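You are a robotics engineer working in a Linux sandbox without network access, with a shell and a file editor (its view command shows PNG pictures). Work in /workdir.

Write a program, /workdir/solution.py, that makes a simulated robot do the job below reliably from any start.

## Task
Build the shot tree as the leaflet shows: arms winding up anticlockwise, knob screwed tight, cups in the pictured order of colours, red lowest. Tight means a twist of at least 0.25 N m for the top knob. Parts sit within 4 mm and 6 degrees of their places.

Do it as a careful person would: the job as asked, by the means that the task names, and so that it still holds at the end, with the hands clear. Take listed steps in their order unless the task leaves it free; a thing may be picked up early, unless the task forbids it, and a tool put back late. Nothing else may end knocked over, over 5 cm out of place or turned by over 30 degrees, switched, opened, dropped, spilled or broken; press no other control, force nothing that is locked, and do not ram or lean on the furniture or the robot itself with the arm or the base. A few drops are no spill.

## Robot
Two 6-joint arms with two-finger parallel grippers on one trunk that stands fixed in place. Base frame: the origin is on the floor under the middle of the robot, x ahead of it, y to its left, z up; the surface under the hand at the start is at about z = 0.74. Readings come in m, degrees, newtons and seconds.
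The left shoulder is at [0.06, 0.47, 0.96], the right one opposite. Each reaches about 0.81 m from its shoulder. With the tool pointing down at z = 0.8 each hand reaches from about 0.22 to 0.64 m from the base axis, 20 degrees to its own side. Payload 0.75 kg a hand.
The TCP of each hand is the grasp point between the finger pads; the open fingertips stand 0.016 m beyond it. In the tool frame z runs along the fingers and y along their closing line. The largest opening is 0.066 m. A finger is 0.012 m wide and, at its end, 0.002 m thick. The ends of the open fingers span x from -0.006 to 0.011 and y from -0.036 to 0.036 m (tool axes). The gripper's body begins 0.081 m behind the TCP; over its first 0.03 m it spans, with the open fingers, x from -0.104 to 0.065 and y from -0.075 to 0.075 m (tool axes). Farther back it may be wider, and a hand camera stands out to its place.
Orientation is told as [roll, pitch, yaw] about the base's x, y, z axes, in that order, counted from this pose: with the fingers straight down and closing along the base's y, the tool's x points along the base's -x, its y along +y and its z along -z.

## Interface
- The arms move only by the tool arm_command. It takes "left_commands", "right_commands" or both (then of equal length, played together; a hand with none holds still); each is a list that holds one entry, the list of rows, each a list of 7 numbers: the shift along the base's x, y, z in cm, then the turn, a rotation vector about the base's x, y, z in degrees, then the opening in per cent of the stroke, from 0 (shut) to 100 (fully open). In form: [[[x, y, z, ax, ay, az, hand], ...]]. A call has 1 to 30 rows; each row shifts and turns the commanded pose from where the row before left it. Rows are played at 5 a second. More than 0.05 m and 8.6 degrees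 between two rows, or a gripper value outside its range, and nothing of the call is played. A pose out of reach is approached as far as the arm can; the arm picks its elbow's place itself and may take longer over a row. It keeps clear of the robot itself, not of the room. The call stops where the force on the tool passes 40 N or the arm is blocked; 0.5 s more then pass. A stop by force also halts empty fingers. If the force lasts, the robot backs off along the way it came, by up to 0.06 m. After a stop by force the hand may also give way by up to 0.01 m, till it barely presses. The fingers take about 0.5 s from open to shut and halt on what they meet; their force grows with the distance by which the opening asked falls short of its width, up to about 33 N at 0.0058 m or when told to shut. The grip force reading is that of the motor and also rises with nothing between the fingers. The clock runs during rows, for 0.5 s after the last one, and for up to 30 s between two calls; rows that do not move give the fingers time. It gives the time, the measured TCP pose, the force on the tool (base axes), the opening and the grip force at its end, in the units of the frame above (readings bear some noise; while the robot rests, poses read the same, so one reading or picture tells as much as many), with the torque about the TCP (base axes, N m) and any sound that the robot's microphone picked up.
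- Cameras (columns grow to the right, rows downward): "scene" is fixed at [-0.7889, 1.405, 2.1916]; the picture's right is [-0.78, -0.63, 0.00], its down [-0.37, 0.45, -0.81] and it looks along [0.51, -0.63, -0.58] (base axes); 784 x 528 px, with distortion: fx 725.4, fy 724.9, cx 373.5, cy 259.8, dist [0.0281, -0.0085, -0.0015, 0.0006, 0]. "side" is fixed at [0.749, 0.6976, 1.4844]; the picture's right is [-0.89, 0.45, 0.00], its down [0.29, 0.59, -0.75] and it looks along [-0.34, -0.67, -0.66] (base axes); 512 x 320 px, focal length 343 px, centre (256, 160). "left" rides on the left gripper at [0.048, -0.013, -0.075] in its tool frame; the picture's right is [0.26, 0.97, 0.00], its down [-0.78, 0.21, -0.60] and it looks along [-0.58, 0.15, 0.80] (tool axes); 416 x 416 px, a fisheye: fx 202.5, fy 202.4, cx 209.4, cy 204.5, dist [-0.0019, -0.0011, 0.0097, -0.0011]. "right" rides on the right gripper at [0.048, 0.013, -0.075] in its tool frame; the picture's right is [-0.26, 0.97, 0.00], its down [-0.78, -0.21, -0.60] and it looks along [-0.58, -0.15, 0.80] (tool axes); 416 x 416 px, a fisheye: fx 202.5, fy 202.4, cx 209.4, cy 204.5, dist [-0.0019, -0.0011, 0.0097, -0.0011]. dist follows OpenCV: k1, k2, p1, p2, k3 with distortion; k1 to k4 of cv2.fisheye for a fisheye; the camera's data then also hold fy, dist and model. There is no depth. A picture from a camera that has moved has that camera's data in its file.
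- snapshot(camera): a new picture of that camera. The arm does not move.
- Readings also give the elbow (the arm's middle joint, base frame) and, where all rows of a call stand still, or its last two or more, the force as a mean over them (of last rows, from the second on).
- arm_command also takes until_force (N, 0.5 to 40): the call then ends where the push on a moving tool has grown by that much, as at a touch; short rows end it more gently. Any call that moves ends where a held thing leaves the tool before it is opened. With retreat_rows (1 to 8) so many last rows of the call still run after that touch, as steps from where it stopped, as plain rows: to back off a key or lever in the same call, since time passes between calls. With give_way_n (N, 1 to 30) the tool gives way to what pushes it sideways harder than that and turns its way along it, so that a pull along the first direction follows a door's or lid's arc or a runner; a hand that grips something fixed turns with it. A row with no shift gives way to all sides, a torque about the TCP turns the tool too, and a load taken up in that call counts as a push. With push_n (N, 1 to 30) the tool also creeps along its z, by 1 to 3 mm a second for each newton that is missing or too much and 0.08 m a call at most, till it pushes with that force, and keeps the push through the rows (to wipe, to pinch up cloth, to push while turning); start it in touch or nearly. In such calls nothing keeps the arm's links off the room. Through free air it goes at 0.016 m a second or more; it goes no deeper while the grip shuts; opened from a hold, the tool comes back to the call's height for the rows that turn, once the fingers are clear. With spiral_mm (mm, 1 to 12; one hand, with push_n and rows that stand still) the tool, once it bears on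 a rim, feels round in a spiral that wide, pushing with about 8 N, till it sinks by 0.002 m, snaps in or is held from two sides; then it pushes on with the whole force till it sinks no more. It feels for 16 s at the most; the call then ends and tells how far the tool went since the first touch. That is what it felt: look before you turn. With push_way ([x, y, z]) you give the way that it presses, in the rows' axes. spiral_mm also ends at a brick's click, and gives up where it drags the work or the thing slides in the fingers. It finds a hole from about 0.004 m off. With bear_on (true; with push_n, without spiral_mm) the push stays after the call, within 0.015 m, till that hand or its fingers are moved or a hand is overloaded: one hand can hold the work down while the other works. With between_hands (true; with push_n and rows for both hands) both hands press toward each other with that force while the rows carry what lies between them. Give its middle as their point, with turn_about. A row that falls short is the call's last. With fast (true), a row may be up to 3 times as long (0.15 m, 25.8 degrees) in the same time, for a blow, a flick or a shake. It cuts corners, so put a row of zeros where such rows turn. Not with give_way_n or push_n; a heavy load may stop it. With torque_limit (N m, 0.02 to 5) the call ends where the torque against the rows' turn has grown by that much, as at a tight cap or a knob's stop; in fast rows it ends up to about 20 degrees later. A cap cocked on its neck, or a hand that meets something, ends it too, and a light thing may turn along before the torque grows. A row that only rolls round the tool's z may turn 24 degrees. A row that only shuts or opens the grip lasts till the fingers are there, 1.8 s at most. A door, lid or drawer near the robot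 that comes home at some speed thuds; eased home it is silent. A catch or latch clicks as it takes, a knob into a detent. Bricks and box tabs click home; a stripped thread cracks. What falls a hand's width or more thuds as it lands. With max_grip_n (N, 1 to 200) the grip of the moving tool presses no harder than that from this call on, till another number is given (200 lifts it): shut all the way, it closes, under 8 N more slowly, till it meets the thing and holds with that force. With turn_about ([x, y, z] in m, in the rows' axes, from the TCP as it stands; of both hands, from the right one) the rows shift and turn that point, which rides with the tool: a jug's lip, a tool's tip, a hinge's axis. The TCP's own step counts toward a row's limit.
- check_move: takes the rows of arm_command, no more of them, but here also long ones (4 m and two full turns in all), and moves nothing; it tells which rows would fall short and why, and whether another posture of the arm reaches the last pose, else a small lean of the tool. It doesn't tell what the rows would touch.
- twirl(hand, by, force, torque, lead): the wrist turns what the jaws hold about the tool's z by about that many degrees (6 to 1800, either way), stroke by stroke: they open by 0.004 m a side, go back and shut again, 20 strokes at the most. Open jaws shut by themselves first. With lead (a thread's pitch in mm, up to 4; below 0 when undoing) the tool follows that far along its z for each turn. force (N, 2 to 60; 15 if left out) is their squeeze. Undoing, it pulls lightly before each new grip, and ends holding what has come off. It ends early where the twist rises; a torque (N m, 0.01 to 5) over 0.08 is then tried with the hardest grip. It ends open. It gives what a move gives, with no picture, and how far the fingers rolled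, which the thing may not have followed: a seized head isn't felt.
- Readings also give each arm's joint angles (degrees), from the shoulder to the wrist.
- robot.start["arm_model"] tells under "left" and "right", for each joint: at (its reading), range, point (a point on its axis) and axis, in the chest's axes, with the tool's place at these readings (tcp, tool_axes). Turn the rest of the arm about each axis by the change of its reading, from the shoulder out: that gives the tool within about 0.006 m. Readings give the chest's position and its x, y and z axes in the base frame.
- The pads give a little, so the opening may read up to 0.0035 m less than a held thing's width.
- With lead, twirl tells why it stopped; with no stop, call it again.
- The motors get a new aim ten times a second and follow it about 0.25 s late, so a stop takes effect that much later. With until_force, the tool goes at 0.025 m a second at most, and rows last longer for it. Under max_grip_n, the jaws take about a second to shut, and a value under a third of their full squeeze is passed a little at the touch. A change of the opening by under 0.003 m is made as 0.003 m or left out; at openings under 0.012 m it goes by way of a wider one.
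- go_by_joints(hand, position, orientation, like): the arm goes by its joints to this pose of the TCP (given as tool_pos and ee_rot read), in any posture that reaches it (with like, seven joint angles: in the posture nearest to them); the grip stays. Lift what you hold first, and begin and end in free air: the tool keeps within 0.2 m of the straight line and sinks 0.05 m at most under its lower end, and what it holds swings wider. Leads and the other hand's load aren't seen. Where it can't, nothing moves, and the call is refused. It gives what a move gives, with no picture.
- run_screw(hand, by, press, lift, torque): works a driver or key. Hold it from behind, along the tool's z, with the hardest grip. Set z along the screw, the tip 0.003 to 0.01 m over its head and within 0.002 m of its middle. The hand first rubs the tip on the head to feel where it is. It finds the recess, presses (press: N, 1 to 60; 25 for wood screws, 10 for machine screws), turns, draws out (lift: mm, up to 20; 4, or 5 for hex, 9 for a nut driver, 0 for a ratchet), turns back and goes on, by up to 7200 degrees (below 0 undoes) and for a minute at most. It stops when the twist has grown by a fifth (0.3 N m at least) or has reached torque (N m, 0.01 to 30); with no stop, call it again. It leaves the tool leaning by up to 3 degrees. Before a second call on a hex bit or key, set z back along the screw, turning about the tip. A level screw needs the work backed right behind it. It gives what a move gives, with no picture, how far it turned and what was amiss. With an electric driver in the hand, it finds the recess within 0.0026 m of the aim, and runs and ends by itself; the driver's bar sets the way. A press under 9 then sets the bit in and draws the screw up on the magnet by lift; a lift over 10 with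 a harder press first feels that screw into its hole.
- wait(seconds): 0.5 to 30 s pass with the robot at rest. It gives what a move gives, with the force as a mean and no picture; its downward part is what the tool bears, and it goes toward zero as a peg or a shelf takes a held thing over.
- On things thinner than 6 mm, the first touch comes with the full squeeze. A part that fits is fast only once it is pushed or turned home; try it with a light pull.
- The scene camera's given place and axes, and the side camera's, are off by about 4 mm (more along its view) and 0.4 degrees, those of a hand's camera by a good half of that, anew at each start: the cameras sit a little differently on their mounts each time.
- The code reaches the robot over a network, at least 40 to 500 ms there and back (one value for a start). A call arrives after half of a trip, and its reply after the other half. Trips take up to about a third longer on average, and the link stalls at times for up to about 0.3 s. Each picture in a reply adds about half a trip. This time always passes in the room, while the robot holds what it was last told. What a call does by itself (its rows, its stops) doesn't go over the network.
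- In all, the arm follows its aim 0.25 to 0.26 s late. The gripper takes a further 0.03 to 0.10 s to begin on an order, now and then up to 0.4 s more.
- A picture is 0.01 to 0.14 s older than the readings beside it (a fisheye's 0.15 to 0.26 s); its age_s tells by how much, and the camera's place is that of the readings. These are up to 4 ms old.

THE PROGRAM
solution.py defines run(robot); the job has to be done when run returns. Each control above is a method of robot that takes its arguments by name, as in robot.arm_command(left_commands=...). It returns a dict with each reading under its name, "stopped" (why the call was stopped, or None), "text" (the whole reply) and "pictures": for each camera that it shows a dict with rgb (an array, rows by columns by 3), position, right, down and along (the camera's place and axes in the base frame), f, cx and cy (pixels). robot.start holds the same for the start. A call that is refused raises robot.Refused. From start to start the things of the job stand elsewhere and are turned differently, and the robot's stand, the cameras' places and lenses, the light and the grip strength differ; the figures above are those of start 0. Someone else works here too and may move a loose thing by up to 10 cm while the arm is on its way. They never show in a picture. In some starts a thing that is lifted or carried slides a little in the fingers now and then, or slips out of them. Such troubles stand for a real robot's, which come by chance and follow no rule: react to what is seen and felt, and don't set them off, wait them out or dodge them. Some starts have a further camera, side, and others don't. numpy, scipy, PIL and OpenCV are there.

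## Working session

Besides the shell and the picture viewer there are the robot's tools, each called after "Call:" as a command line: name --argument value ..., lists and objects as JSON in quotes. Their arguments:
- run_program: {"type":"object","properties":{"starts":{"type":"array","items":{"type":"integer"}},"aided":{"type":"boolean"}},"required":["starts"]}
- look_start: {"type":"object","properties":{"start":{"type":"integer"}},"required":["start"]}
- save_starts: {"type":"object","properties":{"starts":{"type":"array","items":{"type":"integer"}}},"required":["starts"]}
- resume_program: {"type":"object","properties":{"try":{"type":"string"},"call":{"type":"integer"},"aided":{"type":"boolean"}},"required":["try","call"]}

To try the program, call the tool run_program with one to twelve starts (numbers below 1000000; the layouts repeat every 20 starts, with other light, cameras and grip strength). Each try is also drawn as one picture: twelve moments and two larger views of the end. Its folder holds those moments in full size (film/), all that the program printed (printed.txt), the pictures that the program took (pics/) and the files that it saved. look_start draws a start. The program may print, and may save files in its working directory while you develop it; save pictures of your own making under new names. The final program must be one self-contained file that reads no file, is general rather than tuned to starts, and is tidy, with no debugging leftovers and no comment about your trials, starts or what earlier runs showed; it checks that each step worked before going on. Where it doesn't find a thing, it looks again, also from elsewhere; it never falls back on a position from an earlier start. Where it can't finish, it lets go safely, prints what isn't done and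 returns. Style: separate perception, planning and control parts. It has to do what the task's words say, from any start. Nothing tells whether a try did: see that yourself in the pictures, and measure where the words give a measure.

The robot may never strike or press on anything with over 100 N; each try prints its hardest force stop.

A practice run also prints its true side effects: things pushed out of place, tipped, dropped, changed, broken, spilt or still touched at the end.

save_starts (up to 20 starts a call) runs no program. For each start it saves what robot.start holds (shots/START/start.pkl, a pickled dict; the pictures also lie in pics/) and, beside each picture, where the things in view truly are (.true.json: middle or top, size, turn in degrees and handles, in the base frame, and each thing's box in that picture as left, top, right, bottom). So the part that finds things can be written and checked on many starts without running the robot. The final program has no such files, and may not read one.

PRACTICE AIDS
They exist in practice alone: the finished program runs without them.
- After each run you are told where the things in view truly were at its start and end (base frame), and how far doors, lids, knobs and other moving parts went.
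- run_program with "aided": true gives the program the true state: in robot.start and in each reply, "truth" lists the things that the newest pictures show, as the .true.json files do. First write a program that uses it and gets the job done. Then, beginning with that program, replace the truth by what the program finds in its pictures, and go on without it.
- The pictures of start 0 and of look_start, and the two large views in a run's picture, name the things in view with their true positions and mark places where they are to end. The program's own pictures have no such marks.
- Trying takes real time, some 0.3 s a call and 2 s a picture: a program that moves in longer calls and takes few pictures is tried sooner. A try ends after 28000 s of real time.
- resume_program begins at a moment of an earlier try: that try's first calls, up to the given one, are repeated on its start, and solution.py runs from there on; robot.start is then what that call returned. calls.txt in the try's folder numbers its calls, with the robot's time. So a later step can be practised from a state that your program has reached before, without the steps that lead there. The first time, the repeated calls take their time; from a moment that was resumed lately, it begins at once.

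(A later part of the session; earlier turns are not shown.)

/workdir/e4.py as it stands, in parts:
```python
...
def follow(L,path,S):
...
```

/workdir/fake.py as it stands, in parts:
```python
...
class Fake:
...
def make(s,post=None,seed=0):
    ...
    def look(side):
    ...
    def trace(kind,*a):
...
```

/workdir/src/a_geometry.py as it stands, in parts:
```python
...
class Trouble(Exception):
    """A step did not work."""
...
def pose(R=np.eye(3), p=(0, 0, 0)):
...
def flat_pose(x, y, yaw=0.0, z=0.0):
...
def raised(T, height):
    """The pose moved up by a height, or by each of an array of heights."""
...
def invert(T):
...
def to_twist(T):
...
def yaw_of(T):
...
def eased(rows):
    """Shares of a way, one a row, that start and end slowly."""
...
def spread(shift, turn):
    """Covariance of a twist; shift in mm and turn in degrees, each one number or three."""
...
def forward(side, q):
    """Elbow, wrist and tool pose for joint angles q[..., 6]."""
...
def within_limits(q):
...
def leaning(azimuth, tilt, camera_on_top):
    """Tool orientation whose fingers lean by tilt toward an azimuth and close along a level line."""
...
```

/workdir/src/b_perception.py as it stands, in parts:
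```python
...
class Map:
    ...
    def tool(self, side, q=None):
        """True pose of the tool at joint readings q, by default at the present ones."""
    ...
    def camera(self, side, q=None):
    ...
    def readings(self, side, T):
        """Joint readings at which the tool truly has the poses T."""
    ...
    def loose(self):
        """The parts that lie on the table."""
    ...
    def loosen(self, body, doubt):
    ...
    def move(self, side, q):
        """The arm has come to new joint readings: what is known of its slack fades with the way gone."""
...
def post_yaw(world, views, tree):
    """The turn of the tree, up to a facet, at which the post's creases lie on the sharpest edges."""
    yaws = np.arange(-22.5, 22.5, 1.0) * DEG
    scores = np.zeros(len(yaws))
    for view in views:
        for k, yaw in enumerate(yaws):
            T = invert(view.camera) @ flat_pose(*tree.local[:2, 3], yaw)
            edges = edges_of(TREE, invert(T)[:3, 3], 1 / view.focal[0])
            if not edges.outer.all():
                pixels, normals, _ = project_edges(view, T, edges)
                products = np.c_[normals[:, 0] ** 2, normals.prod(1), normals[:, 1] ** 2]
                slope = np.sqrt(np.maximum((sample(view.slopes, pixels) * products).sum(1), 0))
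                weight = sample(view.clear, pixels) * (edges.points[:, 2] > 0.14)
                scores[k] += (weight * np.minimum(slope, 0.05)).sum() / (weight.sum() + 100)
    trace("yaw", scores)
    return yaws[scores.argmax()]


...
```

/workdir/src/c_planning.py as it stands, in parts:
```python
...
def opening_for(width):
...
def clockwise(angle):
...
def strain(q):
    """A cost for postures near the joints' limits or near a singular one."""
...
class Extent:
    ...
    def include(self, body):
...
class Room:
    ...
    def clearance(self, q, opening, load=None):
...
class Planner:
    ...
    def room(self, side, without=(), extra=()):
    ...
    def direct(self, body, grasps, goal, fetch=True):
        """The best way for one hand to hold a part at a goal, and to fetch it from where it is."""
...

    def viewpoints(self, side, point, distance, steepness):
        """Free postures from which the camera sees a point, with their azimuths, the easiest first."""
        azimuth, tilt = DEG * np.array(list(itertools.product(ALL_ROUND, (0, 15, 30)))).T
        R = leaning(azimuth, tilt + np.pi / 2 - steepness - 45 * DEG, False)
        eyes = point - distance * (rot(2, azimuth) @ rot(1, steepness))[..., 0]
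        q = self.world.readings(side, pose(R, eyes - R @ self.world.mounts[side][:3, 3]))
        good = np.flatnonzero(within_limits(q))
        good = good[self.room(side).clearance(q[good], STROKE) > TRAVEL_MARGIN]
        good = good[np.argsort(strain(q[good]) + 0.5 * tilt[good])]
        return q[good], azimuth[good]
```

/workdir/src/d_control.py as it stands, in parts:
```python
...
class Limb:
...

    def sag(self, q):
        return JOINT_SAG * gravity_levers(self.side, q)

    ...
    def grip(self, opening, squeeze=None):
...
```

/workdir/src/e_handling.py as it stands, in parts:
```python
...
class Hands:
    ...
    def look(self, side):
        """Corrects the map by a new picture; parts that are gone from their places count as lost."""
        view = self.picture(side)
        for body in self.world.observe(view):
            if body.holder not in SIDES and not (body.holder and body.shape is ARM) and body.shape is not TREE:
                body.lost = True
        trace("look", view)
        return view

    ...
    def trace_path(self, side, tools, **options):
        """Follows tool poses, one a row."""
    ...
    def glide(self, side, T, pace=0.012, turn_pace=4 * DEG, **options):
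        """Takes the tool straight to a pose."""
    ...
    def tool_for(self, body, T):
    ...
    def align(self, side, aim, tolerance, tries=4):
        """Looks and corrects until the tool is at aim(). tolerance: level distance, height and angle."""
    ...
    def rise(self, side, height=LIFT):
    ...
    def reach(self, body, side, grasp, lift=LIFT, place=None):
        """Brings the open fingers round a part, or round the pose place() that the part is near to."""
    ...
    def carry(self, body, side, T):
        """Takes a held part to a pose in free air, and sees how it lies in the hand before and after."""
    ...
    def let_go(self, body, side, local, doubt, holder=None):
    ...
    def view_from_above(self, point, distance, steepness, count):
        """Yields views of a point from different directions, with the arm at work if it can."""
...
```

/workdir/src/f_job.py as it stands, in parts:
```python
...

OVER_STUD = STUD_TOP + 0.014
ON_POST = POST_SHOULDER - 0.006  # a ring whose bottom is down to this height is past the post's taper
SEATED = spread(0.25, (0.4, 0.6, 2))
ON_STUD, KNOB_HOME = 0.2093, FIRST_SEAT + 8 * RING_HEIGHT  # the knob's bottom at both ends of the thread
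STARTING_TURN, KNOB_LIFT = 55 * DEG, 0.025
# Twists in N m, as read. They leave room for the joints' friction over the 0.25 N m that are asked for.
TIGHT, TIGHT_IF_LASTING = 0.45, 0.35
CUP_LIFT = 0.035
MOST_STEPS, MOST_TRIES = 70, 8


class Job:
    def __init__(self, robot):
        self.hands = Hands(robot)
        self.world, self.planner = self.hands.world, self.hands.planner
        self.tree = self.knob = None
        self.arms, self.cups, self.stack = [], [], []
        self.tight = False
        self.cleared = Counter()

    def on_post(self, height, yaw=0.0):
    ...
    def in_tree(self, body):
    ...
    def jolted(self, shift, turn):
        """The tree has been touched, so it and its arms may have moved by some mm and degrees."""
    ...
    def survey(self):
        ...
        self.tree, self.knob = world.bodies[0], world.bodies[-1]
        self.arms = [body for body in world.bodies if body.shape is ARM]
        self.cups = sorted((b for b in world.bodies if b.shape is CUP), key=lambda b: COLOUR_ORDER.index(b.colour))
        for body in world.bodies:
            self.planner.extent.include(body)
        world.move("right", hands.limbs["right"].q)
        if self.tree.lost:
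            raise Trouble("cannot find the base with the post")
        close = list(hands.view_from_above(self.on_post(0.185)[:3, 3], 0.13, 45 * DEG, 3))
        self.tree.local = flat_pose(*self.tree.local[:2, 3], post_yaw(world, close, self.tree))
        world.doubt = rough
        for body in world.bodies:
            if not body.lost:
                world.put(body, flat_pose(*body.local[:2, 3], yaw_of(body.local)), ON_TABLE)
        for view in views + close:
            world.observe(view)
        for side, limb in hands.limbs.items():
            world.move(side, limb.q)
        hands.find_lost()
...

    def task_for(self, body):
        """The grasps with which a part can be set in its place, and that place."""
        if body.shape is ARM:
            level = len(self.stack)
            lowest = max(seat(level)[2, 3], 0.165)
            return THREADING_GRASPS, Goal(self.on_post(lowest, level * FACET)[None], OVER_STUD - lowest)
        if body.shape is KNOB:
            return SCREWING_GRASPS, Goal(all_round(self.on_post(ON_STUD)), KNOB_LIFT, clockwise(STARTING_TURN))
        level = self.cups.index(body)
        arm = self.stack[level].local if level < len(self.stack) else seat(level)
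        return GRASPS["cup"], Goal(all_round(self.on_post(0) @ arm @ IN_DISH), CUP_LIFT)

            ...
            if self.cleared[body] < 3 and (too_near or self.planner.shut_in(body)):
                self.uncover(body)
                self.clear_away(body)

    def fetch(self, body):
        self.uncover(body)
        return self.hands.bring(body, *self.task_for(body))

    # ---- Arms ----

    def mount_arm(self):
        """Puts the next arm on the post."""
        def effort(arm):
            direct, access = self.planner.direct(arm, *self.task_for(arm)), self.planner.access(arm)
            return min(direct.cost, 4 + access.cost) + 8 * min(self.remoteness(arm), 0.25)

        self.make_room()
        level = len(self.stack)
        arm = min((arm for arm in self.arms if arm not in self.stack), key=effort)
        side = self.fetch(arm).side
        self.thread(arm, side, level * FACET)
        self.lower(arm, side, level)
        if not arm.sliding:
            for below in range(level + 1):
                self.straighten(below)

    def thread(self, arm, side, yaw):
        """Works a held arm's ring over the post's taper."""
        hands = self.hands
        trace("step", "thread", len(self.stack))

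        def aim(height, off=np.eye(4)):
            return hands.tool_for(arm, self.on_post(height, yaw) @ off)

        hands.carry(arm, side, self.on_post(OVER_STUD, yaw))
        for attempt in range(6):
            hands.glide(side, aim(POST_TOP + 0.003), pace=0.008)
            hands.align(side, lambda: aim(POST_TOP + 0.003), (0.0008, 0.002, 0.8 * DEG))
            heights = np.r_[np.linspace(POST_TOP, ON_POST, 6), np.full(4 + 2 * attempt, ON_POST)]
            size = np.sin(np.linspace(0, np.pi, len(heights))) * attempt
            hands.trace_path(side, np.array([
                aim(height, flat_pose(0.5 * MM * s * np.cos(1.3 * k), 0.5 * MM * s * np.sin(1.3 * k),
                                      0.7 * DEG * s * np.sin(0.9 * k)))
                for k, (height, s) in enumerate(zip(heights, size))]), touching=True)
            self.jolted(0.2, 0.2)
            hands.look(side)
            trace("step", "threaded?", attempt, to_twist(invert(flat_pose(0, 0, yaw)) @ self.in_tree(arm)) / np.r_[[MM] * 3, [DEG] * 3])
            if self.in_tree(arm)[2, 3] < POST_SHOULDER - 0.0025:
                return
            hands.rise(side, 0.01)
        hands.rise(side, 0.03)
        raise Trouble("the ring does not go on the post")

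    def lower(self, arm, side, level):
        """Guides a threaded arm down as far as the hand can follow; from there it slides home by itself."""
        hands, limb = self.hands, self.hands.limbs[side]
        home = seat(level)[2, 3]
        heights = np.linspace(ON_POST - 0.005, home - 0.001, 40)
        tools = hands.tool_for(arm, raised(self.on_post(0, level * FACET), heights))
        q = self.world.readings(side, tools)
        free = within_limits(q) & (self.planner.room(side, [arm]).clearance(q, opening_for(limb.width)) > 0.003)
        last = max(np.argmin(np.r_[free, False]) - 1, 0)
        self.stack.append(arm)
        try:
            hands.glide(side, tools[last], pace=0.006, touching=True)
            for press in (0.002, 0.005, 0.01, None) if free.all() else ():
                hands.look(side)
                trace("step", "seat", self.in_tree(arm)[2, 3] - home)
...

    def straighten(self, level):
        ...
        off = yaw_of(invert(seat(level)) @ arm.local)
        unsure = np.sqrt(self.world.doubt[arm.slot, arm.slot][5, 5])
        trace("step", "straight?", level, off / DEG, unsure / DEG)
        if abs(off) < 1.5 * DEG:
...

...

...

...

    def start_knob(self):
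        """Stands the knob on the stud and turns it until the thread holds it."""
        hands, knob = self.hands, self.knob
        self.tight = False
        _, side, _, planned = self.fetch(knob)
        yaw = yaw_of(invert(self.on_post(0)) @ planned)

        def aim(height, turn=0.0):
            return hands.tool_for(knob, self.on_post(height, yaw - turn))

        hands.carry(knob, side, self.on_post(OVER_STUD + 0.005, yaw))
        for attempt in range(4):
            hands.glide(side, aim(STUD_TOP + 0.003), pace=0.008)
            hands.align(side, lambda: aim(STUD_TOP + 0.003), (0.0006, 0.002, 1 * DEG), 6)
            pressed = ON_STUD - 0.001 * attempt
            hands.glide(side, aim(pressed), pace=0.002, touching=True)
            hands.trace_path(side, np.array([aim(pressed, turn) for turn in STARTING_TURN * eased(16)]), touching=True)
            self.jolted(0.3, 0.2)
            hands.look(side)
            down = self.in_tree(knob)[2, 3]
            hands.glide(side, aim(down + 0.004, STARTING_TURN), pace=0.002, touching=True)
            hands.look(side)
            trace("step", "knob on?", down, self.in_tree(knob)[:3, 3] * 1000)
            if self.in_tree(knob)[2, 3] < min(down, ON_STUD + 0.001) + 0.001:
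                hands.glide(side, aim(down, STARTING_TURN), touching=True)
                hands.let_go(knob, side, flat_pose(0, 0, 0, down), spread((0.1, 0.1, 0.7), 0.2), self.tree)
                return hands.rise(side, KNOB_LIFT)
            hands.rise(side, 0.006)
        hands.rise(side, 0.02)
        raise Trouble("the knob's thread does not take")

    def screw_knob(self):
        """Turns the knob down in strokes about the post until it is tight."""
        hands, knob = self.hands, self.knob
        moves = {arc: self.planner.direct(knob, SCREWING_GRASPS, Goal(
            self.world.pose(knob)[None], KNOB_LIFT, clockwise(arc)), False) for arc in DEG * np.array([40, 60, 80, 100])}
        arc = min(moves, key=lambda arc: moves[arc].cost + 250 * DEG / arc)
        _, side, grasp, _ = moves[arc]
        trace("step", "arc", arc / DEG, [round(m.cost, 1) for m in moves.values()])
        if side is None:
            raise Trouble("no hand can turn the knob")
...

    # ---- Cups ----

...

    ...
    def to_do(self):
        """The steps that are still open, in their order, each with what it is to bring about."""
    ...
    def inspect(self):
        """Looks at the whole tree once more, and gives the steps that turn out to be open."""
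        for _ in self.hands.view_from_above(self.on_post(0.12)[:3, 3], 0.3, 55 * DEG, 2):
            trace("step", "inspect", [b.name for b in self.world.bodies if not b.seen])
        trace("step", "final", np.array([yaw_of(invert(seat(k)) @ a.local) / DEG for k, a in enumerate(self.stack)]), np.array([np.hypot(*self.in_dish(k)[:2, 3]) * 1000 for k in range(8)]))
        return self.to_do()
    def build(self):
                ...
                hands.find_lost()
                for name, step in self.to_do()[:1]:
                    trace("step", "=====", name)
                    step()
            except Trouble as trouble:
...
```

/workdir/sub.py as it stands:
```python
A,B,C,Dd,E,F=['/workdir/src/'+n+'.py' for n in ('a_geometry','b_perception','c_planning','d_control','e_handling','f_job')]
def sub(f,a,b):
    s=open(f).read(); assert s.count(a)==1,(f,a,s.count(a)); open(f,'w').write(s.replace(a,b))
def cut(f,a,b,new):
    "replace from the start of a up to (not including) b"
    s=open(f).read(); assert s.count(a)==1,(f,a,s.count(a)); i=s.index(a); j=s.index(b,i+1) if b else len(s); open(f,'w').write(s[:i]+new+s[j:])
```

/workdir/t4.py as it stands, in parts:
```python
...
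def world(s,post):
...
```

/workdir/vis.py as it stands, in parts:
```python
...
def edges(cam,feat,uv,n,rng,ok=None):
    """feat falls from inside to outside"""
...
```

```bash
cd /workdir; for f in runs/02[67]*/out.txt; do echo $f $(grep "^yaw" $f) $(grep -m1 "^c[0-9]* tree" $f); done; cat replay.py; cat r1.py; cat fake.py
```

```text
runs/026_start24/out.txt yaw [ 0 2 3 5 6 5 7 14 26 31 34 34 32 23 13 7 4 1 1 1 0 0 1] c45 tree [416.63 -67.14] 89.7111
runs/026_start26/out.txt yaw [ 2 2 2 2 2 3 3 4 7 8 9 11 10 9 6 3 1 0 1 1 2 2 2] c41 tree [461.3 -16.17] 89.9014
runs/026_start27/out.txt yaw [ 1 1 2 4 3 5 7 10 19 29 33 34 32 24 12 6 3 2 2 1 0 0 2] c45 tree [ 474.04 -114.57] 134.6093
runs/026_start28/out.txt yaw [ 2 2 2 2 2 2 3 3 6 8 9 11 11 10 7 3 1 0 0 1 1 1 2] c41 tree [465.88 -9.54] 179.8716
runs/026_start29/out.txt yaw [ 0 1 2 4 5 4 5 11 23 31 33 33 30 20 10 5 3 1 1 1 0 1 0] c45 tree [417.75 -63.43] 89.6707
runs/026_start30/out.txt yaw [ 2 2 2 2 2 3 3 5 7 9 11 13 13 12 9 5 2 0 0 1 1 2 2] c41 tree [467.33 -6.77] 90.3524
runs/026_start31/out.txt yaw [ 0 1 0 1 1 2 3 6 14 20 22 23 22 19 14 8 4 2 3 2 1 1 0] c43 tree [ 517.83 -111.24] 135.6603
runs/026_start32/out.txt yaw [ 0 1 2 4 5 4 7 11 21 29 32 35 32 24 13 7 4 3 2 2 1 0 0] c45 tree [ 473.96 -114. ] 134.9786
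runs/026_start33/out.txt yaw [ 1 2 2 2 2 2 3 4 6 8 8 11 11 10 9 5 2 0 0 1 1 1 1] c45 tree [472.43 -5.93] 90.5726
runs/026_start34/out.txt yaw [ 2 2 2 2 2 2 3 4 6 8 9 9 11 10 10 7 3 1 0 0 1 2 2] c41 tree [466.1 -8.96] 90.5342
runs/027_start101/out.txt yaw [ 2 2 2 2 3 3 4 6 9 10 9 11 11 10 6 3 1 0 0 1 1 2 2] c41 tree [472.65 -11.23] 89.9499
runs/027_start102/out.txt yaw [0 0 0 0 0 0 0 0 0 0 0 0 0 0 0 0 0 0 0 0 0 0 0] c38 tree [476.15 -7.05] -112.5314
runs/027_start103/out.txt yaw [ 1 1 1 1 1 2 2 4 7 8 8 10 10 9 7 3 1 0 0 1 0 0 0] c41 tree [464.14 -5.12] 90.3693
runs/027_start105/out.txt yaw [ 0 2 3 5 5 6 9 15 23 31 35 35 31 20 11 7 4 3 2 1 1 0 0] c45 tree [467.48 -65.26] 179.2038
runs/027_start109/out.txt yaw [ 0 1 2 3 2 3 6 11 22 31 35 36 31 21 9 4 1 1 1 1 0 1 0] c45 tree [419.29 -63.47] 89.7322
runs/027_start111/out.txt yaw [ 0 1 1 3 4 3 6 9 18 25 26 26 24 20 11 6 5 4 4 3 2 1 1] c43 tree [ 524.42 -114.78] 134.9763
runs/027_start115/out.txt yaw [ 1 2 2 2 2 2 3 4 7 8 9 9 11 10 7 4 1 0 0 0 2 2 1] c41 tree [468.42 -11.11] 179.3804
runs/027_start117/out.txt yaw [ 1 1 1 1 2 2 3 5 8 8 8 10 10 8 6 3 1 0 1 0 0 1 1] c41 tree [469.42 -15.29] 88.9747
import os; os.environ['OMP_NUM_THREADS']=os.environ['OPENBLAS_NUM_THREADS']='1'
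import harness, numpy as np
class End(Exception): pass
class Replay:
    class Refused(Exception): pass
    def __init__(s,run,start,upto=10**9):
        s.L=harness.log(run,start); s.start=harness.fat(s.L[0][2]); s.log=[s.L[0]]; s.upto=upto
    def __getattr__(s,name):
        def call(**k):
            i=len(s.log)
            if i>=len(s.L) or i>s.upto: raise End('end of log')
            if s.L[i][0]!=name: raise End('diverged at %d: %s vs %s'%(i,name,s.L[i][0]))
            s.log.append(s.L[i]); return harness.fat(s.L[i][2])
        return call
import replay,harness,sys,numpy as np,devlog
P=harness.load(); D=P.DEG
R=replay.Replay(int(sys.argv[1]),sys.argv[2]); j=P.Job(R); devlog.attach(P,j,R,False)
try: j.build()
except replay.End as e: print(e)
"kinematic stand-in: the map is the truth; tests flow and planning"
import os; os.environ['OMP_NUM_THREADS']=os.environ['OPENBLAS_NUM_THREADS']='1'
import harness,sys,json,time,pickle,numpy as np,devlog,traceback
from scipy.spatial.transform import Rotation as Rot
P=harness.load(); D=P.DEG; P.print=lambda *a:None
def layout(s):
    T={}
    for c in ['scene','side','left','right']:
        try: th=json.load(open(f'shots/{s}/pics/000_{c}.true.json'))['things']
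        except FileNotFoundError: continue
        for t in th: T[tuple(t['centre'])]=t
    return [(t['name'],P.flat_pose(*t['centre'][:2],t['yaw']*D)@P.flat_pose(-0.0515*('arm' in t['name']),0)) for t in T.values()]
KNOWN={4:((.415,-.06),(.489,-.197)),6:((.465,-.01),(.336,-.091)),7:((.465,-.11),(.323,-.182)),8:((.465,-.01),(.334,-.06)),9:((.415,-.06),(.439,.156)),10:((.465,-.01),(.306,-.076)),11:((.515,-.11),(.702,-.223)),12:((.465,-.11),(.33,-.135)),13:((.465,-.01),(.335,.203)),14:((.465,-.01),(.307,.025))}
class Fake:
    class Refused(Exception): pass
    def __init__(s):
        s.start=pickle.load(open('shots/0/start.pkl','rb')); s.r=dict(s.start); s.log=[0]; s.width=0.036; s.strokes=0; s.rows=0
        s.C={}
        for h in P.SIDES: q=P.inverse(h,P.tool_reading(h,s.r)); s.C[h]=P.forward(h,q-P.JOINT_SAG*P.gravity_levers(h,q))[2]
    def arm_command(s,**k):
        h='left' if 'left_commands' in k else 'right'; rows=k[h+'_commands'][0]; C=C0=s.C[h]; s.log.append(0); s.rows+=len(rows)+3
        for row in rows:
            assert np.linalg.norm(row[:3])<=5 and np.linalg.norm(row[3:6])<=8.6 and 0<=row[6]<=100
            C=P.pose(Rot.from_rotvec(np.array(row[3:6])*D).as_matrix()@C[:3,:3],C[:3,3]+np.array(row[:3])/100)
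        s.C[h]=C; q=c=P.inverse(h,C)
        for _ in range(3): q=c+P.JOINT_SAG*P.gravity_levers(h,q)
        T=P.forward(h,q)[2]; r=s.r=dict(s.r,stopped=None); j=s.job
        if j.knob.holder==h and 0.002<C[2,3]-C0[2,3]<0.005 and j.in_tree(j.knob)[2,3]>0.2 and j.in_tree(j.knob)[2,3]<0.212: return r
        r[h+'_tool_pos']=T[:3,3]+[0,0,0.74]; r[h+'_ee_rot']=Rot.from_matrix(T[:3,:3]@P.FINGERS_DOWN.T).as_euler('xyz',degrees=True)
        r[h+'_grip_width']=rows[-1][6]/100*0.066 or s.width-0.001
        r[h+'_ft_torque']=[0,0,0.5*(j.knob.holder is j.tree and j.knob.local[2,3]<0.2025)]
        return r
def make(s,post=None,seed=0):
    R=Fake(); j=P.Job(R); R.job=j; W=j.world; H=j.hands; rng=np.random.default_rng(s+100*seed); lay=layout(s)
    j.tree=W.add(P.TREE,'dark')
    for n,T in lay:
        b=W.add(P.ARM,'gold') if 'arm' in n else W.add(P.CUP,n.split()[0]); b.local=T
    j.knob=W.add(P.KNOB,'dark'); dr=W.drums([j.tree,j.knob])
    if post is None:
        c=np.array([(0.465,-0.01,0.005),(0.415,-0.06,0.005),(0.465,-0.11,0.005),(0.515,-0.11,0.005),(0.465,-0.06,0.005),(0.415,-0.01,0.005)]); post=KNOWN[s][0] if s in KNOWN else c[dr.distance(c,0.2).argmax()][:2]
    j.tree.local=P.flat_pose(*post); dr=W.drums([j.knob])
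    while 1:
        c=np.array([rng.uniform(0.28,0.66),rng.uniform(-0.45,0.45),0.005])
        if dr.distance(c[None])[0]>0.045 and np.linalg.norm(c[:2]-post)>0.15: j.knob.local=P.flat_pose(*c[:2]); break
    if s in KNOWN and not seed: j.knob.local=P.flat_pose(*KNOWN[s][1])
    if seed: j.tree.local=P.flat_pose(*rng.normal(0,0.005,2))@j.tree.local@P.flat_pose(0,0,rng.normal(0,0.02))
    if seed:
        for h in P.SIDES: W.calibration[h][0]=rng.normal(0,[.8,.3,.3,2.5,1.5,2.5])*D
    j.arms=[b for b in W.bodies if b.shape is P.ARM]; j.cups=sorted((b for b in W.bodies if b.shape is P.CUP),key=lambda b:P.COLOUR_ORDER.index(b.colour))
    def survey():
        for h,L in H.limbs.items(): L.travel([P.mirrored(h,P.PARK)]); W.move(h,L.q)
        for b in W.bodies: j.planner.extent.include(b)
        j.tree.local=j.tree.local@P.flat_pose(0,0,j.planner.tree_turn(j.tree,j.cups))
    def look(side):
        for b in W.bodies: b.seen=True
    reach=H.reach
    def myreach(body,side,grasp,*a): R.width=float(grasp['width']); return reach(body,side,grasp,*a)
    j.survey=survey; H.look=look; H.reach=myreach
    return R,j
if __name__=='__main__':
  for s in eval(sys.argv[1]):
    R,j=make(s%20,seed=s//20); t=time.process_time(); out=[]
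    if len(j.world.bodies)<18: print(s,'incomplete'); continue
    def trace(kind,*a):
        if kind=='step':
            if a[0]=='reach': out.append('%s%s%.1f'%(a[1].split()[0][:3],a[2][0].upper(),a[3]['cost']))
            elif a[0]=='put down': out.append('>')
            elif a[0]=='arc': out.append('arc%d'%a[1])
            elif a[0]=='TROUBLE': out.append('\n  !!%s!!'%a[1])
    P.trace=trace
    if len(sys.argv)>2: devlog.attach(P,j,R,False)
    j.build(); j.hands.withdraw()
    if j.to_do(): out.append('FAILED')
    print(s,j.tree.local[:2,3],round(P.yaw_of(j.tree.local)/D),'calls',len(R.log),'cpu %d'%(time.process_time()-t),' '.join(out),flush=True)
```

```bash
cd /workdir; cat > p2.py <<'E'
from sub import *
cut(C,'    def viewpoints(self',None,'''    def viewpoints(self, side, point, distance, steepness):
        """Free postures from which the camera sees a point about so, with their azimuths, the easiest first."""
        azimuth, tilt, steeper, farther = np.array(list(itertools.product(
            np.array(ALL_ROUND) * DEG, np.array([0, 15, 30]) * DEG, np.array([0, -10, 10]) * DEG, (0, 0.15, 0.3)))).T
        R = leaning(azimuth, tilt + 45 * DEG - steepness - steeper, False)
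        eyes = point - distance * (1 + farther[:, None]) * (rot(2, azimuth) @ rot(1, steepness + steeper))[..., 0]
        q = self.world.readings(side, pose(R, eyes - R @ self.world.mounts[side][:3, 3]))
        good = np.flatnonzero(within_limits(q))
        good = good[self.room(side).clearance(q[good], STROKE) > TRAVEL_MARGIN]
        good = good[np.argsort((strain(q) + 0.5 * tilt + 2 * np.abs(steeper) + 3 * farther)[good])]
        return q[good], azimuth[good]
''')
sub(B,'''at which the post's creases lie on the sharpest edges."""''','''at which the post's creases lie on the sharpest edges; None if unclear."""''')
sub(B,'''    return yaws[scores.argmax()]''','''    return yaws[scores.argmax()] if scores.max() - np.median(scores) > 0.015 / np.sqrt(len(views)) else None''')
sub(F,'''        close = list(hands.view_from_above(self.on_post(0.185)[:3, 3], 0.13, 45 * DEG, 3))
        self.tree.local = flat_pose(*self.tree.local[:2, 3], post_yaw(world, close, self.tree))
''','''        close = self.sight_post()
''')
sub(F,'''    def task_for(self, body):''','''    def sight_post(self):
        """Looks at the post from close by until it is plain how its facets are turned. Gives these views."""
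        views = []
        for distance, steepness in ((0.13, 45), (0.12, 60), (0.14, 30)):
            for view in self.hands.view_from_above(self.on_post(0.185)[:3, 3], distance, steepness * DEG, 3):
                views.append(view)
                yaw = post_yaw(self.world, views, self.tree)
                if yaw is not None and len(views) > 1:
                    self.tree.local = flat_pose(*self.tree.local[:2, 3], yaw)
                    return views
        raise Trouble("cannot make out the post's facets")

    def task_for(self, body):''')
sub(E,'''            if body.holder not in SIDES and not (body.holder and body.shape is ARM) and body.shape is not TREE:
                body.lost = True
''','''            body.lost = body in self.world.loose() or body.shape is CUP and body.holder not in SIDES
''')
sub(E,'parts that are gone from their places count as lost','loose parts that are gone from their places count as lost')
sub(F,'''        self.thread(arm, side, level * FACET)
''','''        self.slip_on(arm, side, level * FACET, ONTO_POST)
''')
cut(F,'    def thread(self','    def lower(self','')
sub(F,'''    # ---- Arms ----
''','''    def slip_on(self, body, side, yaw, entry):
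        """Works a held part down over the post or the stud, with a wobble that grows from try to try."""
        hands = self.hands
        trace("step", "thread", len(self.stack))

        def aim(height, off=np.eye(4)):
            return hands.tool_for(body, self.on_post(height, yaw) @ off)

        hands.carry(body, side, self.on_post(OVER_STUD, yaw))
        for attempt in range(6):
            hands.glide(side, aim(entry.top + 0.003), pace=0.008)
            hands.align(side, lambda: aim(entry.top + 0.003), (0.0008, 0.0025, 0.8 * DEG))
            turns = entry.turn * eased(4 + 2 * attempt + int(entry.turn / (4.5 * DEG)))
            steps = [(height, 0) for height in np.linspace(entry.top, entry.aim, 6)] + [(entry.aim, t) for t in turns]
            sizes = np.sin(np.linspace(0, np.pi, len(steps))) * attempt
            hands.trace_path(side, np.array([
                aim(height, flat_pose(0.5 * MM * size * np.cos(1.3 * k), 0.5 * MM * size * np.sin(1.3 * k),
                                      0.7 * DEG * size * np.sin(0.9 * k) - turn))
                for k, ((height, turn), size) in enumerate(zip(steps, sizes))]), touching=True)
            self.jolted(0.2, 0.2)
            hands.look(side)
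            trace("step", "threaded?", attempt, to_twist(invert(flat_pose(0, 0, yaw)) @ self.in_tree(body)) / np.r_[[MM] * 3, [DEG] * 3])
            if self.in_tree(body)[2, 3] < entry.past:
                return
            hands.rise(side, 0.01)
        hands.rise(side, 0.03)
        raise Trouble(f"the {body.name} does not go on")

    # ---- Arms ----
''')
cut(F,'OVER_STUD = STUD_TOP','CUP_LIFT = ','''OVER_STUD = STUD_TOP + 0.014
ON_STUD, KNOB_HOME = 0.2093, FIRST_SEAT + 8 * RING_HEIGHT  # the knob's bottom at both ends of the thread
# Heights of a part's bottom: where it meets the top, where it is pushed to and where it counts as on; the turn meanwhile.
Entry = namedtuple("Entry", "top aim past turn")
ONTO_POST = Entry(POST_TOP, POST_SHOULDER - 0.006, POST_SHOULDER - 0.0025, 0.0)
ONTO_STUD = Entry(STUD_TOP, ON_STUD - 0.001, STUD_TOP - 0.002, 55 * DEG)
SEATED = spread(0.25, (0.4, 0.6, 2))
KNOB_LIFT = 0.025
# Twists in N m, as read. They leave room for the joints' friction over the 0.25 N m that are asked for.
# A weak grip slips over the knurl before the first is reached, so the second counts too if it is read often.
TIGHT, TIGHT_IF_OFTEN, OFTEN = 0.45, 0.3, 8
''')
sub(F,'KNOB_LIFT, clockwise(STARTING_TURN))','KNOB_LIFT, clockwise(ONTO_STUD.turn))')
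sub(F,'np.linspace(ON_POST - 0.005, home','np.linspace(ONTO_POST.aim - 0.005, home')
cut(F,'    def start_knob(self','    # ---- Cups ----','''    def start_knob(self):
        """Sets the knob over the stud. Let go of there, it sinks onto the start of the thread."""
        hands, knob = self.hands, self.knob
        self.tight, self.twists = False, []
        _, side, _, planned = self.fetch(knob)
        self.slip_on(knob, side, yaw_of(invert(self.on_post(0)) @ planned), ONTO_STUD)
        hands.let_go(knob, side, flat_pose(0, 0, 0, ON_STUD), spread((0.2, 0.2, 1), 0.3), self.tree)
        hands.rise(side, KNOB_LIFT)

    def screw_knob(self):
        """Turns the knob down in strokes about the post until it is tight."""
        hands, knob = self.hands, self.knob
        moves = {arc: self.planner.direct(knob, SCREWING_GRASPS, Goal(
            self.world.pose(knob)[None], KNOB_LIFT, clockwise(arc)), False) for arc in DEG * np.array([40, 60, 80, 100])}
        arc = min(moves, key=lambda arc: moves[arc].cost + 250 * DEG / arc)
        _, side, grasp, _ = moves[arc]
        trace("step", "arc", arc / DEG, [round(m.cost, 1) for m in moves.values()])
        if side is None:
            raise Trouble("no hand can turn the knob")

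        def aim(turn=0.0, press=0.0):
            down = THREAD_PITCH * turn / (2 * np.pi) + press
            return self.world.pose(knob) @ flat_pose(0, 0, -turn, -down) @ grasp["tool"]

        hands.reach(knob, side, grasp, KNOB_LIFT)
        limb, resists = hands.limbs[side], False
        for _ in range(int(9 * 2 * np.pi / arc)):
            limb.grip(0, SQUEEZE["knob"])
            knob.lost = abs(limb.width - 2 * KNOB_RADIUS) > 0.004
            if knob.lost:
                raise Trouble("the knob is not on the stud")
            if resists:
                resists = self.tighten(side, aim, arc)
            else:
                path = np.array([aim(turn, 0.001) for turn in arc * eased(int(arc / (5 * DEG)))])
                limb.follow(self.world.readings(side, path), touching=True, torque_limit=0.15)
                resists = bool(limb.stopped) or limb.twist() > 0.2
                trace("step", "stroke", limb.stopped, limb.force, limb.twist(), limb.width)
            limb.grip(opening_for(2 * KNOB_RADIUS))
            self.world.move(side, limb.q)
            knob.local = raised(knob.local, -THREAD_PITCH * arc / (2 * np.pi))
            self.world.loosen(knob, spread((0, 0, 0.25), 0))
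            self.jolted(0.5, 0.4)
            hands.glide(side, aim(), turn_pace=7 * DEG)
            hands.align(side, aim, (0.0012, 0.002, 3 * DEG), 0 if self.tight else 3)
            trace("step", "knob at", knob.local[2, 3] * 1000, "tree", self.tree.local[:2, 3] * 1000, yaw_of(self.tree.local) / DEG)
            if self.tight:
                break
        hands.rise(side, KNOB_LIFT)
        if not self.tight or knob.local[2, 3] > KNOB_HOME + 0.003:
            self.tight, self.twists = False, []
            raise Trouble("the knob is not down and tight")

    def tighten(self, side, aim, arc):
        """Turns the gripped knob in small steps, reading the twist after each. Tells whether it resists."""
        turn, twists = 0.0, [0.0]
        while turn < arc and not self.tight:
            turn += (8 if twists[-1] < 0.2 else 3) * DEG
            self.hands.glide(side, aim(turn, 0.004), touching=True)  # pressing down keeps the base from walking
            twists.append(self.hands.limbs[side].twist())
            self.twists.append(twists[-1])
            self.tight = np.mean(twists[-2:]) > TIGHT or np.sum(np.array(self.twists) > TIGHT_IF_OFTEN) >= OFTEN
            dragged = np.linalg.norm((self.world.tool(side) - aim(turn))[:2, 3])
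            if dragged > 0.005:
                self.jolted(4, 3)
                break
        trace("step", "twists", np.array(twists[1:]), turn / DEG, dragged * 1000)
        return np.mean(twists[-3:]) > 0.1

''')
sub(F,'''        self.tight = False
        self.cleared''','''        self.tight, self.twists = False, []
        self.cleared''')
sub(Dd,'''    def sag(self, q):''','''    def twist(self):
        """Torque about an upright axis, as the last joint feels it, which the arm's friction spoils least."""
        axis = forward(self.side, self.q)[2][:3, 2]
        return self.torque @ axis / axis[2]

    def sag(self, q):''')
sub('fake.py','''        if j.knob.holder==h and 0.002<C[2,3]-C0[2,3]<0.005 and j.in_tree(j.knob)[2,3]>0.2 and j.in_tree(j.knob)[2,3]<0.212: return r
''','')
E
python3 p2.py; cat > w4.py <<'E'
import fake,numpy as np,time
P=fake.P; D=P.DEG
for s,post in ((2,(0.476,-0.007)),(2,(0.485,0.0)),(11,(0.525,-0.11)),(4,(0.415,-0.06))):
    R,j=fake.make(s,post)
    for b in j.world.bodies: j.planner.extent.include(b)
    for z,d,st in ((0.185,0.13,45),(0.185,0.12,60),(0.185,0.14,30),(0.12,0.3,55)):
      for h in P.SIDES:
        t=time.time(); q,az=j.planner.viewpoints(h,j.on_post(z)[:3,3],d,st*D)
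        print(post,d,st,h,len(q),np.unique((az/D).round()),[round(np.linalg.norm(j.world.camera(h,x)[:3,3]-j.on_post(z)[:3,3]),3) for x in q[:1]],'%.2f'%(time.time()-t))
E
python3 w4.py | cut -c1-200
```

```text
(0.476, -0.007) 0.13 45 right 107 [  0.  15.  30.  45.  60.  75.  90. 105. 345.] [np.float64(0.13)] 0.01
(0.476, -0.007) 0.13 45 left 87 [  0.  15. 255. 270. 285. 300. 315. 330. 345.] [np.float64(0.13)] 0.01
(0.476, -0.007) 0.12 60 right 11 [ 0. 15. 30. 45. 60. 75. 90.] [np.float64(0.156)] 0.00
(0.476, -0.007) 0.12 60 left 8 [  0. 285. 300. 315. 330. 345.] [np.float64(0.156)] 0.00
(0.476, -0.007) 0.14 30 right 227 [  0.  15.  30.  45.  60.  75.  90. 105. 345.] [np.float64(0.14)] 0.02
(0.476, -0.007) 0.14 30 left 210 [  0.  15. 255. 270. 285. 300. 315. 330. 345.] [np.float64(0.14)] 0.01
(0.476, -0.007) 0.3 55 right 116 [  0.  15.  30.  45.  60.  75.  90. 105. 345.] [np.float64(0.3)] 0.01
(0.476, -0.007) 0.3 55 left 104 [  0. 270. 285. 300. 315. 330. 345.] [np.float64(0.3)] 0.01
(0.485, 0.0) 0.13 45 right 89 [  0.  15.  30.  45.  60.  75.  90. 105. 345.] [np.float64(0.13)] 0.01
(0.485, 0.0) 0.13 45 left 86 [  0.  15. 255. 270. 285. 300. 315. 330. 345.] [np.float64(0.13)] 0.01
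(0.485, 0.0) 0.12 60 right 8 [ 0. 15. 30. 45. 60. 75.] [np.float64(0.156)] 0.00
(0.485, 0.0) 0.12 60 left 8 [  0. 285. 300. 315. 330. 345.] [np.float64(0.156)] 0.01
(0.485, 0.0) 0.14 30 right 214 [  0.  15.  30.  45.  60.  75.  90. 105. 345.] [np.float64(0.14)] 0.01
(0.485, 0.0) 0.14 30 left 212 [  0.  15. 255. 270. 285. 300. 315. 330. 345.] [np.float64(0.14)] 0.01
(0.485, 0.0) 0.3 55 right 107 [ 0. 15. 30. 45. 60. 75. 90.] [np.float64(0.3)] 0.01
(0.485, 0.0) 0.3 55 left 105 [  0. 270. 285. 300. 315. 330. 345.] [np.float64(0.3)] 0.00
(0.525, -0.11) 0.13 45 right 178 [  0.  15.  30.  45.  60.  75.  90. 105. 315. 330. 345.] [np.float64(0.13)] 0.01
(0.525, -0.11) 0.13 45 left 2 [300. 315.] [np.float64(0.169)] 0.00
(0.525, -0.11) 0.12 60 right 59 [  0.  15.  30.  45.  60.  75.  90. 180. 195. 210. 240. 255. 270. 285. 300. 330. 345.] [np.float64(0.138)] 0.01
(0.525, -0.11) 0.12 60 left 0 [] [] 0.00
(0.525, -0.11) 0.14 30 right 274 [  0.  15.  30.  45.  60.  75.  90. 105. 315. 330. 345.] [np.float64(0.14)] 0.01
(0.525, -0.11) 0.14 30 left 43 [270. 285. 300. 315. 330. 345.] [np.float64(0.14)] 0.00
(0.525, -0.11) 0.3 55 right 161 [  0.  15.  30.  45.  60.  75.  90. 330. 345.] [np.float64(0.3)] 0.01
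(0.525, -0.11) 0.3 55 left 20 [285. 300. 315. 330.] [np.float64(0.3)] 0.00
(0.415, -0.06) 0.13 45 right 305 [  0.  15.  30.  45.  60.  75.  90. 105. 120. 135. 150. 165. 180. 195. 210. 240. 255. 270. 285. 300. 315. 330. 345.] [np.float64(0.13)] 0.04
(0.415, -0.06) 0.13 45 left 79 [  0. 255. 270. 285. 300. 315. 330. 345.] [np.float64(0.13)] 0.01
(0.415, -0.06) 0.12 60 right 200 [  0.  15.  30.  45.  60.  75.  90. 105. 120. 135. 150. 165. 180. 195. 210. 240. 255. 270. 285. 300. 315. 330. 345.] [np.float64(0.138)] 0.03
(0.415, -0.06) 0.12 60 left 6 [270. 285. 300. 315. 330. 345.] [np.float64(0.156)] 0.01
(0.415, -0.06) 0.14 30 right 342 [  0.  15.  30.  45.  60.  75.  90. 105. 120. 135. 150. 300. 315. 330. 345.] [np.float64(0.14)] 0.02
(0.415, -0.06) 0.14 30 left 195 [  0. 255. 270. 285. 300. 315. 330. 345.] [np.float64(0.14)] 0.01
(0.415, -0.06) 0.3 55 right 241 [  0.  15.  30.  45.  60.  75.  90. 105. 120. 315. 330. 345.] [np.float64(0.3)] 0.01
(0.415, -0.06) 0.3 55 left 103 [  0. 255. 270. 285. 300. 315. 330. 345.] [np.float64(0.3)] 0.01
```

```bash
cd /workdir; cat > p3.py <<'E'
from sub import *
sub(B,'0.015 / np.sqrt(len(views))','0.007 * np.sqrt(len(views))')
sub(F,'''        unsure = np.sqrt(self.world.doubt[arm.slot, arm.slot][5, 5])
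        trace("step", "straight?", level, off / DEG, unsure / DEG)''','''        trace("step", "straight?", level, off / DEG, np.sqrt(self.world.doubt[arm.slot, arm.slot][5, 5]) / DEG)''')
sub(F,'''                for name, step in self.to_do()[:1]:
                    trace("step", "=====", name)
''','''                for _, step in self.to_do()[:1]:
                    trace("step", "=====", _)
''')
sub(F,'''        for _ in self.hands.view_from_above(self.on_post(0.12)[:3, 3], 0.3, 55 * DEG, 2):
            trace("step", "inspect", [b.name for b in self.world.bodies if not b.seen])
''','''        list(self.hands.view_from_above(self.on_post(0.12)[:3, 3], 0.3, 55 * DEG, 2))
''')
E
python3 p3.py; cat > build.py <<'E'
"concatenates src into one file without the trace calls, and lists unused names"
import ast,glob,re,sys
src=''.join(open(f).read() for f in sorted(glob.glob('/workdir/src/?_*.py')))
drop=set()
for n in ast.walk(ast.parse(src)):
    if isinstance(n,ast.Expr) and isinstance(n.value,ast.Call) and getattr(n.value.func,'id',None)=='trace': drop|=set(range(n.lineno,n.end_lineno+1))
out=''.join(l for i,l in enumerate(src.splitlines(True),1) if i not in drop).rstrip()+'\n'
tree=ast.parse(out); open('/workdir/final.py','w').write(out)
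words=re.findall(r'[A-Za-z_]\w*',re.sub(r'""".*?"""|#[^\n]*','',out,flags=re.S))
print('once only:',sorted({n for x in ast.walk(tree) for n in ([x.id] if isinstance(x,ast.Name) and isinstance(x.ctx,ast.Store) else [x.name] if isinstance(x,(ast.FunctionDef,ast.ClassDef)) else [x.attr] if isinstance(x,ast.Attribute) and isinstance(x.ctx,ast.Store) else [a.asname or a.name for a in x.names] if isinstance(x,(ast.Import,ast.ImportFrom)) else []) if words.count(n)==1}))
for f in ast.walk(tree):
    if isinstance(f,ast.FunctionDef):
        st={x.id for x in ast.walk(f) if isinstance(x,ast.Name) and isinstance(x.ctx,ast.Store)}|{a.arg for a in f.args.args}; ld={x.id for x in ast.walk(f) if isinstance(x,ast.Name) and isinstance(x.ctx,ast.Load)}
        if st-ld-{'_','self'}: print('unused in',f.name,st-ld-{'_','self'})
import builtins,symtable
g={};exec(compile(out,'final','exec'),g)
def walk(t):
    for s in t.get_symbols():
        if s.is_global() and s.is_referenced() and s.get_name() not in g and not hasattr(builtins,s.get_name()): print('undefined',s.get_name(),t.get_name())
    for c in t.get_children(): walk(c)
walk(symtable.symtable(out,'final','exec'))
print('lines',out.count('\n'),'long:',[i for i,l in enumerate(out.splitlines(),1) if len(l)>120])
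E
python3 build.py; (python3 fake.py "range(0,20,2)" > f0.txt 2>&1 & python3 fake.py "range(1,20,2)" > f1.txt 2>&1; wait); cat f0.txt f1.txt | cut -c1-330
```

```text
once only: ['force', 'linear_sum_assignment']
unused in post_yaw {'world'}
undefined side top
undefined sign top
undefined x top
undefined y top
undefined z top
undefined piece top
undefined c top
undefined a top
undefined b top
undefined azimuth top
lines 1987 long: [871, 1483, 1619, 1856]
0 [ 0.47 -0.01] 90 calls 314 cpu 9 armL0.5 armR0.5 armL0.6 armR0.5 armR0.5 armL3.3 armR2.5 armL0.6 knoL0.5 arc100 knoR0.9 redR1.0 oraL0.0 yelR0.0 greL0.0 teaR0.0 bluL0.0 > bluR0.0 purR0.6 pinL0.0
2 [ 0.41 -0.01] 180 calls 328 cpu 14 armL1.6 > armR0.5 armR0.5 armL0.5 armL0.5 armL0.5 armL1.0 armL0.5 armL0.0 > armL0.6 knoR0.0 arc100 knoR0.1 redR0.0 oraL0.0 yelR0.0 greL0.0 > greR3.4 teaR0.0 bluL0.0 purR0.5 pinL0.0
4 [ 0.41 -0.06] 90 calls 327 cpu 12 armR0.0 > armL0.5 armR0.5 armL0.8 armR0.5 armR0.5 armR0.5 armR1.2 armL0.0 > armL0.7 knoR0.7 arc100 knoR0.0 redR0.0 oraL0.0 yelR0.0 greL0.1 teaR0.0 bluL0.4 > bluR0.0 purR0.0 pinL0.0
6 [ 0.47 -0.01] 90 calls 299 cpu 10 armL0.5 armL0.6 armL0.6 armR0.5 armL0.5 armR1.0 armR1.2 armR0.8 > armR0.6 knoR0.2 arc100 knoR0.9 redR1.0 oraL0.0 yelR0.0 greL0.0 teaR0.0 bluR0.4 purR0.6 pinL0.0
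8 [ 0.47 -0.01] 90 calls 338 cpu 12 armL0.5 armR0.5 armR0.5 armL0.6 armL0.5 armL0.0 > armR0.6 armR1.9 > armR0.5 armR1.9 > armR0.6 knoR0.2 arc100 knoR0.9 redR1.1 oraL0.0 yelR0.0 greL0.0 teaR0.0 bluL0.0 > bluR0.0 purR0.6 pinL0.0
10 [ 0.47 -0.01] 90 calls 335 cpu 12 armR2.9 > armL0.5 armL0.5 armR0.5 armR0.5 armR0.9 armR1.4 armL0.0 > armL0.6 armL0.7 > armR0.6 knoR0.2 arc100 knoR0.9 redR2.0 oraL0.0 yelR0.0 greL0.0 teaR0.0 bluL0.0 > bluR0.0 purR0.6 pinL0.0
12 [ 0.47 -0.11] 135 calls 357 cpu 11 knoR0.0 > armR0.5 armR0.5 armR0.5 armR1.0 armR1.9 armL0.0 > armR0.7 armL0.0 > armR0.6 armL0.3 > armR0.9 knoR0.0 arc100 knoR0.0 redR0.0 oraL0.0 yelR0.0 greL0.0 > greR0.0 teaR0.0 bluL2.0 > bluR0.0 purR0.1 pinL0.0
14 [ 0.47 -0.01] 90 calls 315 cpu 11 armL0.5 armL0.5 armR0.5 armR0.5 armL0.5 armL0.5 armL2.9 armL0.3 > armL0.6 knoR0.2 arc100 knoR0.9 redR1.1 oraL0.0 yelR0.0 greL0.0 teaR0.0 bluL0.0 > bluR0.0 purR0.6 pinL0.0
16 [ 0.47 -0.11] 135 calls 347 cpu 12 armR0.2 > armR0.5 armR0.5 armR0.5 armR0.9 armR1.0 armR0.6 armL0.0 > armR0.7 armL1.3 knoL0.0 > knoR0.0 arc100 knoR0.0 redR0.0 oraL0.0 yelR0.0 greL0.0 > greR0.0 teaR0.0 bluL0.4 > bluR0.0 purR0.1 pinL0.0
18 [ 0.52 -0.11] 135 calls 365 cpu 11 armR0.5 armR0.5 armR0.5 armR0.5 armR0.5 armR0.0 > armR0.5 armL0.0 > armR0.5 armL0.8 > armR0.6 knoL0.2 > knoR0.0 arc100 knoR0.1 redR0.0 oraL0.1 yelR0.0 greL0.0 > greR0.0 teaR0.0 bluL0.0 > bluR0.6 purR1.6 pinL0.4
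1 [ 0.47 -0.01] 90 calls 314 cpu 11 armL0.5 armR0.8 armR0.5 armR0.5 armR0.5 armR0.5 armL0.6 armR2.9 > armR0.9 knoR0.2 arc100 knoR0.9 redR1.0 oraL1.1 yelR0.0 greL0.0 teaR0.0 bluL0.0 > bluR0.0 purR0.6 pinL0.0
3 [ 0.41 -0.01] 180 calls 317 cpu 12 armR0.5 armR0.5 armR0.5 armL0.5 armL0.8 armL0.5 armR2.2 armL1.0 > armL0.6 knoR0.0 arc100 knoR0.1 redR0.0 oraL0.0 yelR0.0 greL0.0 > greR3.4 teaR0.0 bluL0.0 purR0.5 pinL0.0
5 [ 0.47 -0.06] 90 calls 340 cpu 13 armR0.5 armR0.5 armR0.5 armR0.5 armL1.0 armL0.0 > armL1.4 armL0.0 > armL1.1 greL0.0 > armL2.5 > armL1.0 knoR0.0 arc100 knoR0.1 redR0.4 oraL0.0 yelR0.0 greR0.0 teaR0.0 bluL0.0 > bluR0.0 purR0.1 pinL0.4
7 [ 0.47 -0.11] 135 calls 342 cpu 12 armR0.3 > armR0.5 armR0.5 armR0.5 armR0.5 armR1.2 armL1.1 armL0.0 > armR0.5 armL0.7 > armR0.6 knoR0.1 arc100 knoR0.0 redR0.0 oraL0.0 yelR0.0 greL0.0 > greR0.0 teaR0.0 bluL0.0 > bluR0.0 purR0.1 pinL0.0
9 [ 0.41 -0.06] 90 calls 348 cpu 12 purR0.0 > armR0.9 > armR0.5 armR0.5 armR0.5 armR0.5 armR0.5 armL0.7 armL0.0 > armL0.5 armL2.7 > armR1.4 knoL0.5 arc100 knoR0.0 redR0.0 oraL0.0 yelR0.0 greL0.1 teaR0.0 bluL0.0 > bluR0.0 purR0.0 pinL0.0
11 [ 0.52 -0.11] 135 calls 330 cpu 11 armR2.7 > armR0.5 armR0.5 armR0.5 armR0.5 armR0.5 armR0.5 armR0.0 > armR0.5 armL0.0 > armR0.6 knoR1.6 arc100 knoR0.1 redR0.0 oraL0.1 yelR0.0 greL0.0 > greR0.0 teaR0.0 bluR0.9 purR1.6 pinL0.4
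13 [ 0.47 -0.01] 90 calls 337 cpu 13 armR0.7 > armL0.5 armR0.5 armR0.5 armL0.7 armR0.5 armR1.6 armL0.2 > armL0.6 armL0.0 > armL0.6 knoL0.5 arc100 knoR0.9 redR1.0 oraL0.0 yelR0.0 greL0.0 teaR0.0 bluL0.0 > bluR0.0 purR0.6 pinL0.1
15 [ 0.47 -0.01] 90 calls 334 cpu 13 armL0.5 armR0.5 armR0.5 armR0.5 armR0.5 armL0.5 armL0.0 > armL0.6 armL0.3 > armR0.6 knoR0.2 > knoR0.2 arc100 knoR0.9 redR1.0 oraL0.0 yelR0.0 greL0.0 teaR0.0 bluL0.0 > bluR0.0 purR0.6 pinL2.1
17 [ 0.47 -0.06] 90 calls 319 cpu 10 armR0.5 armR0.7 armR0.9 armR0.4 > armR0.5 armL0.8 armL1.3 armL0.0 > armL0.9 armL1.3 knoR0.0 arc100 knoR0.1 redR0.4 oraL0.0 yelR0.0 greL0.4 teaR0.0 bluR1.7 purR0.1 pinL0.4
19 [ 0.47 -0.06] 90 calls 333 cpu 10 armR0.5 armR0.5 armR0.5 armR0.5 armL1.1 armL0.9 armL0.0 > armL0.9 armL0.7 > armR0.6 knoL1.2 arc100 knoR0.1 redR0.4 oraL0.0 yelR0.0 greL0.4 teaR0.0 bluL1.6 > bluR0.0 purR0.1 pinL0.4
```

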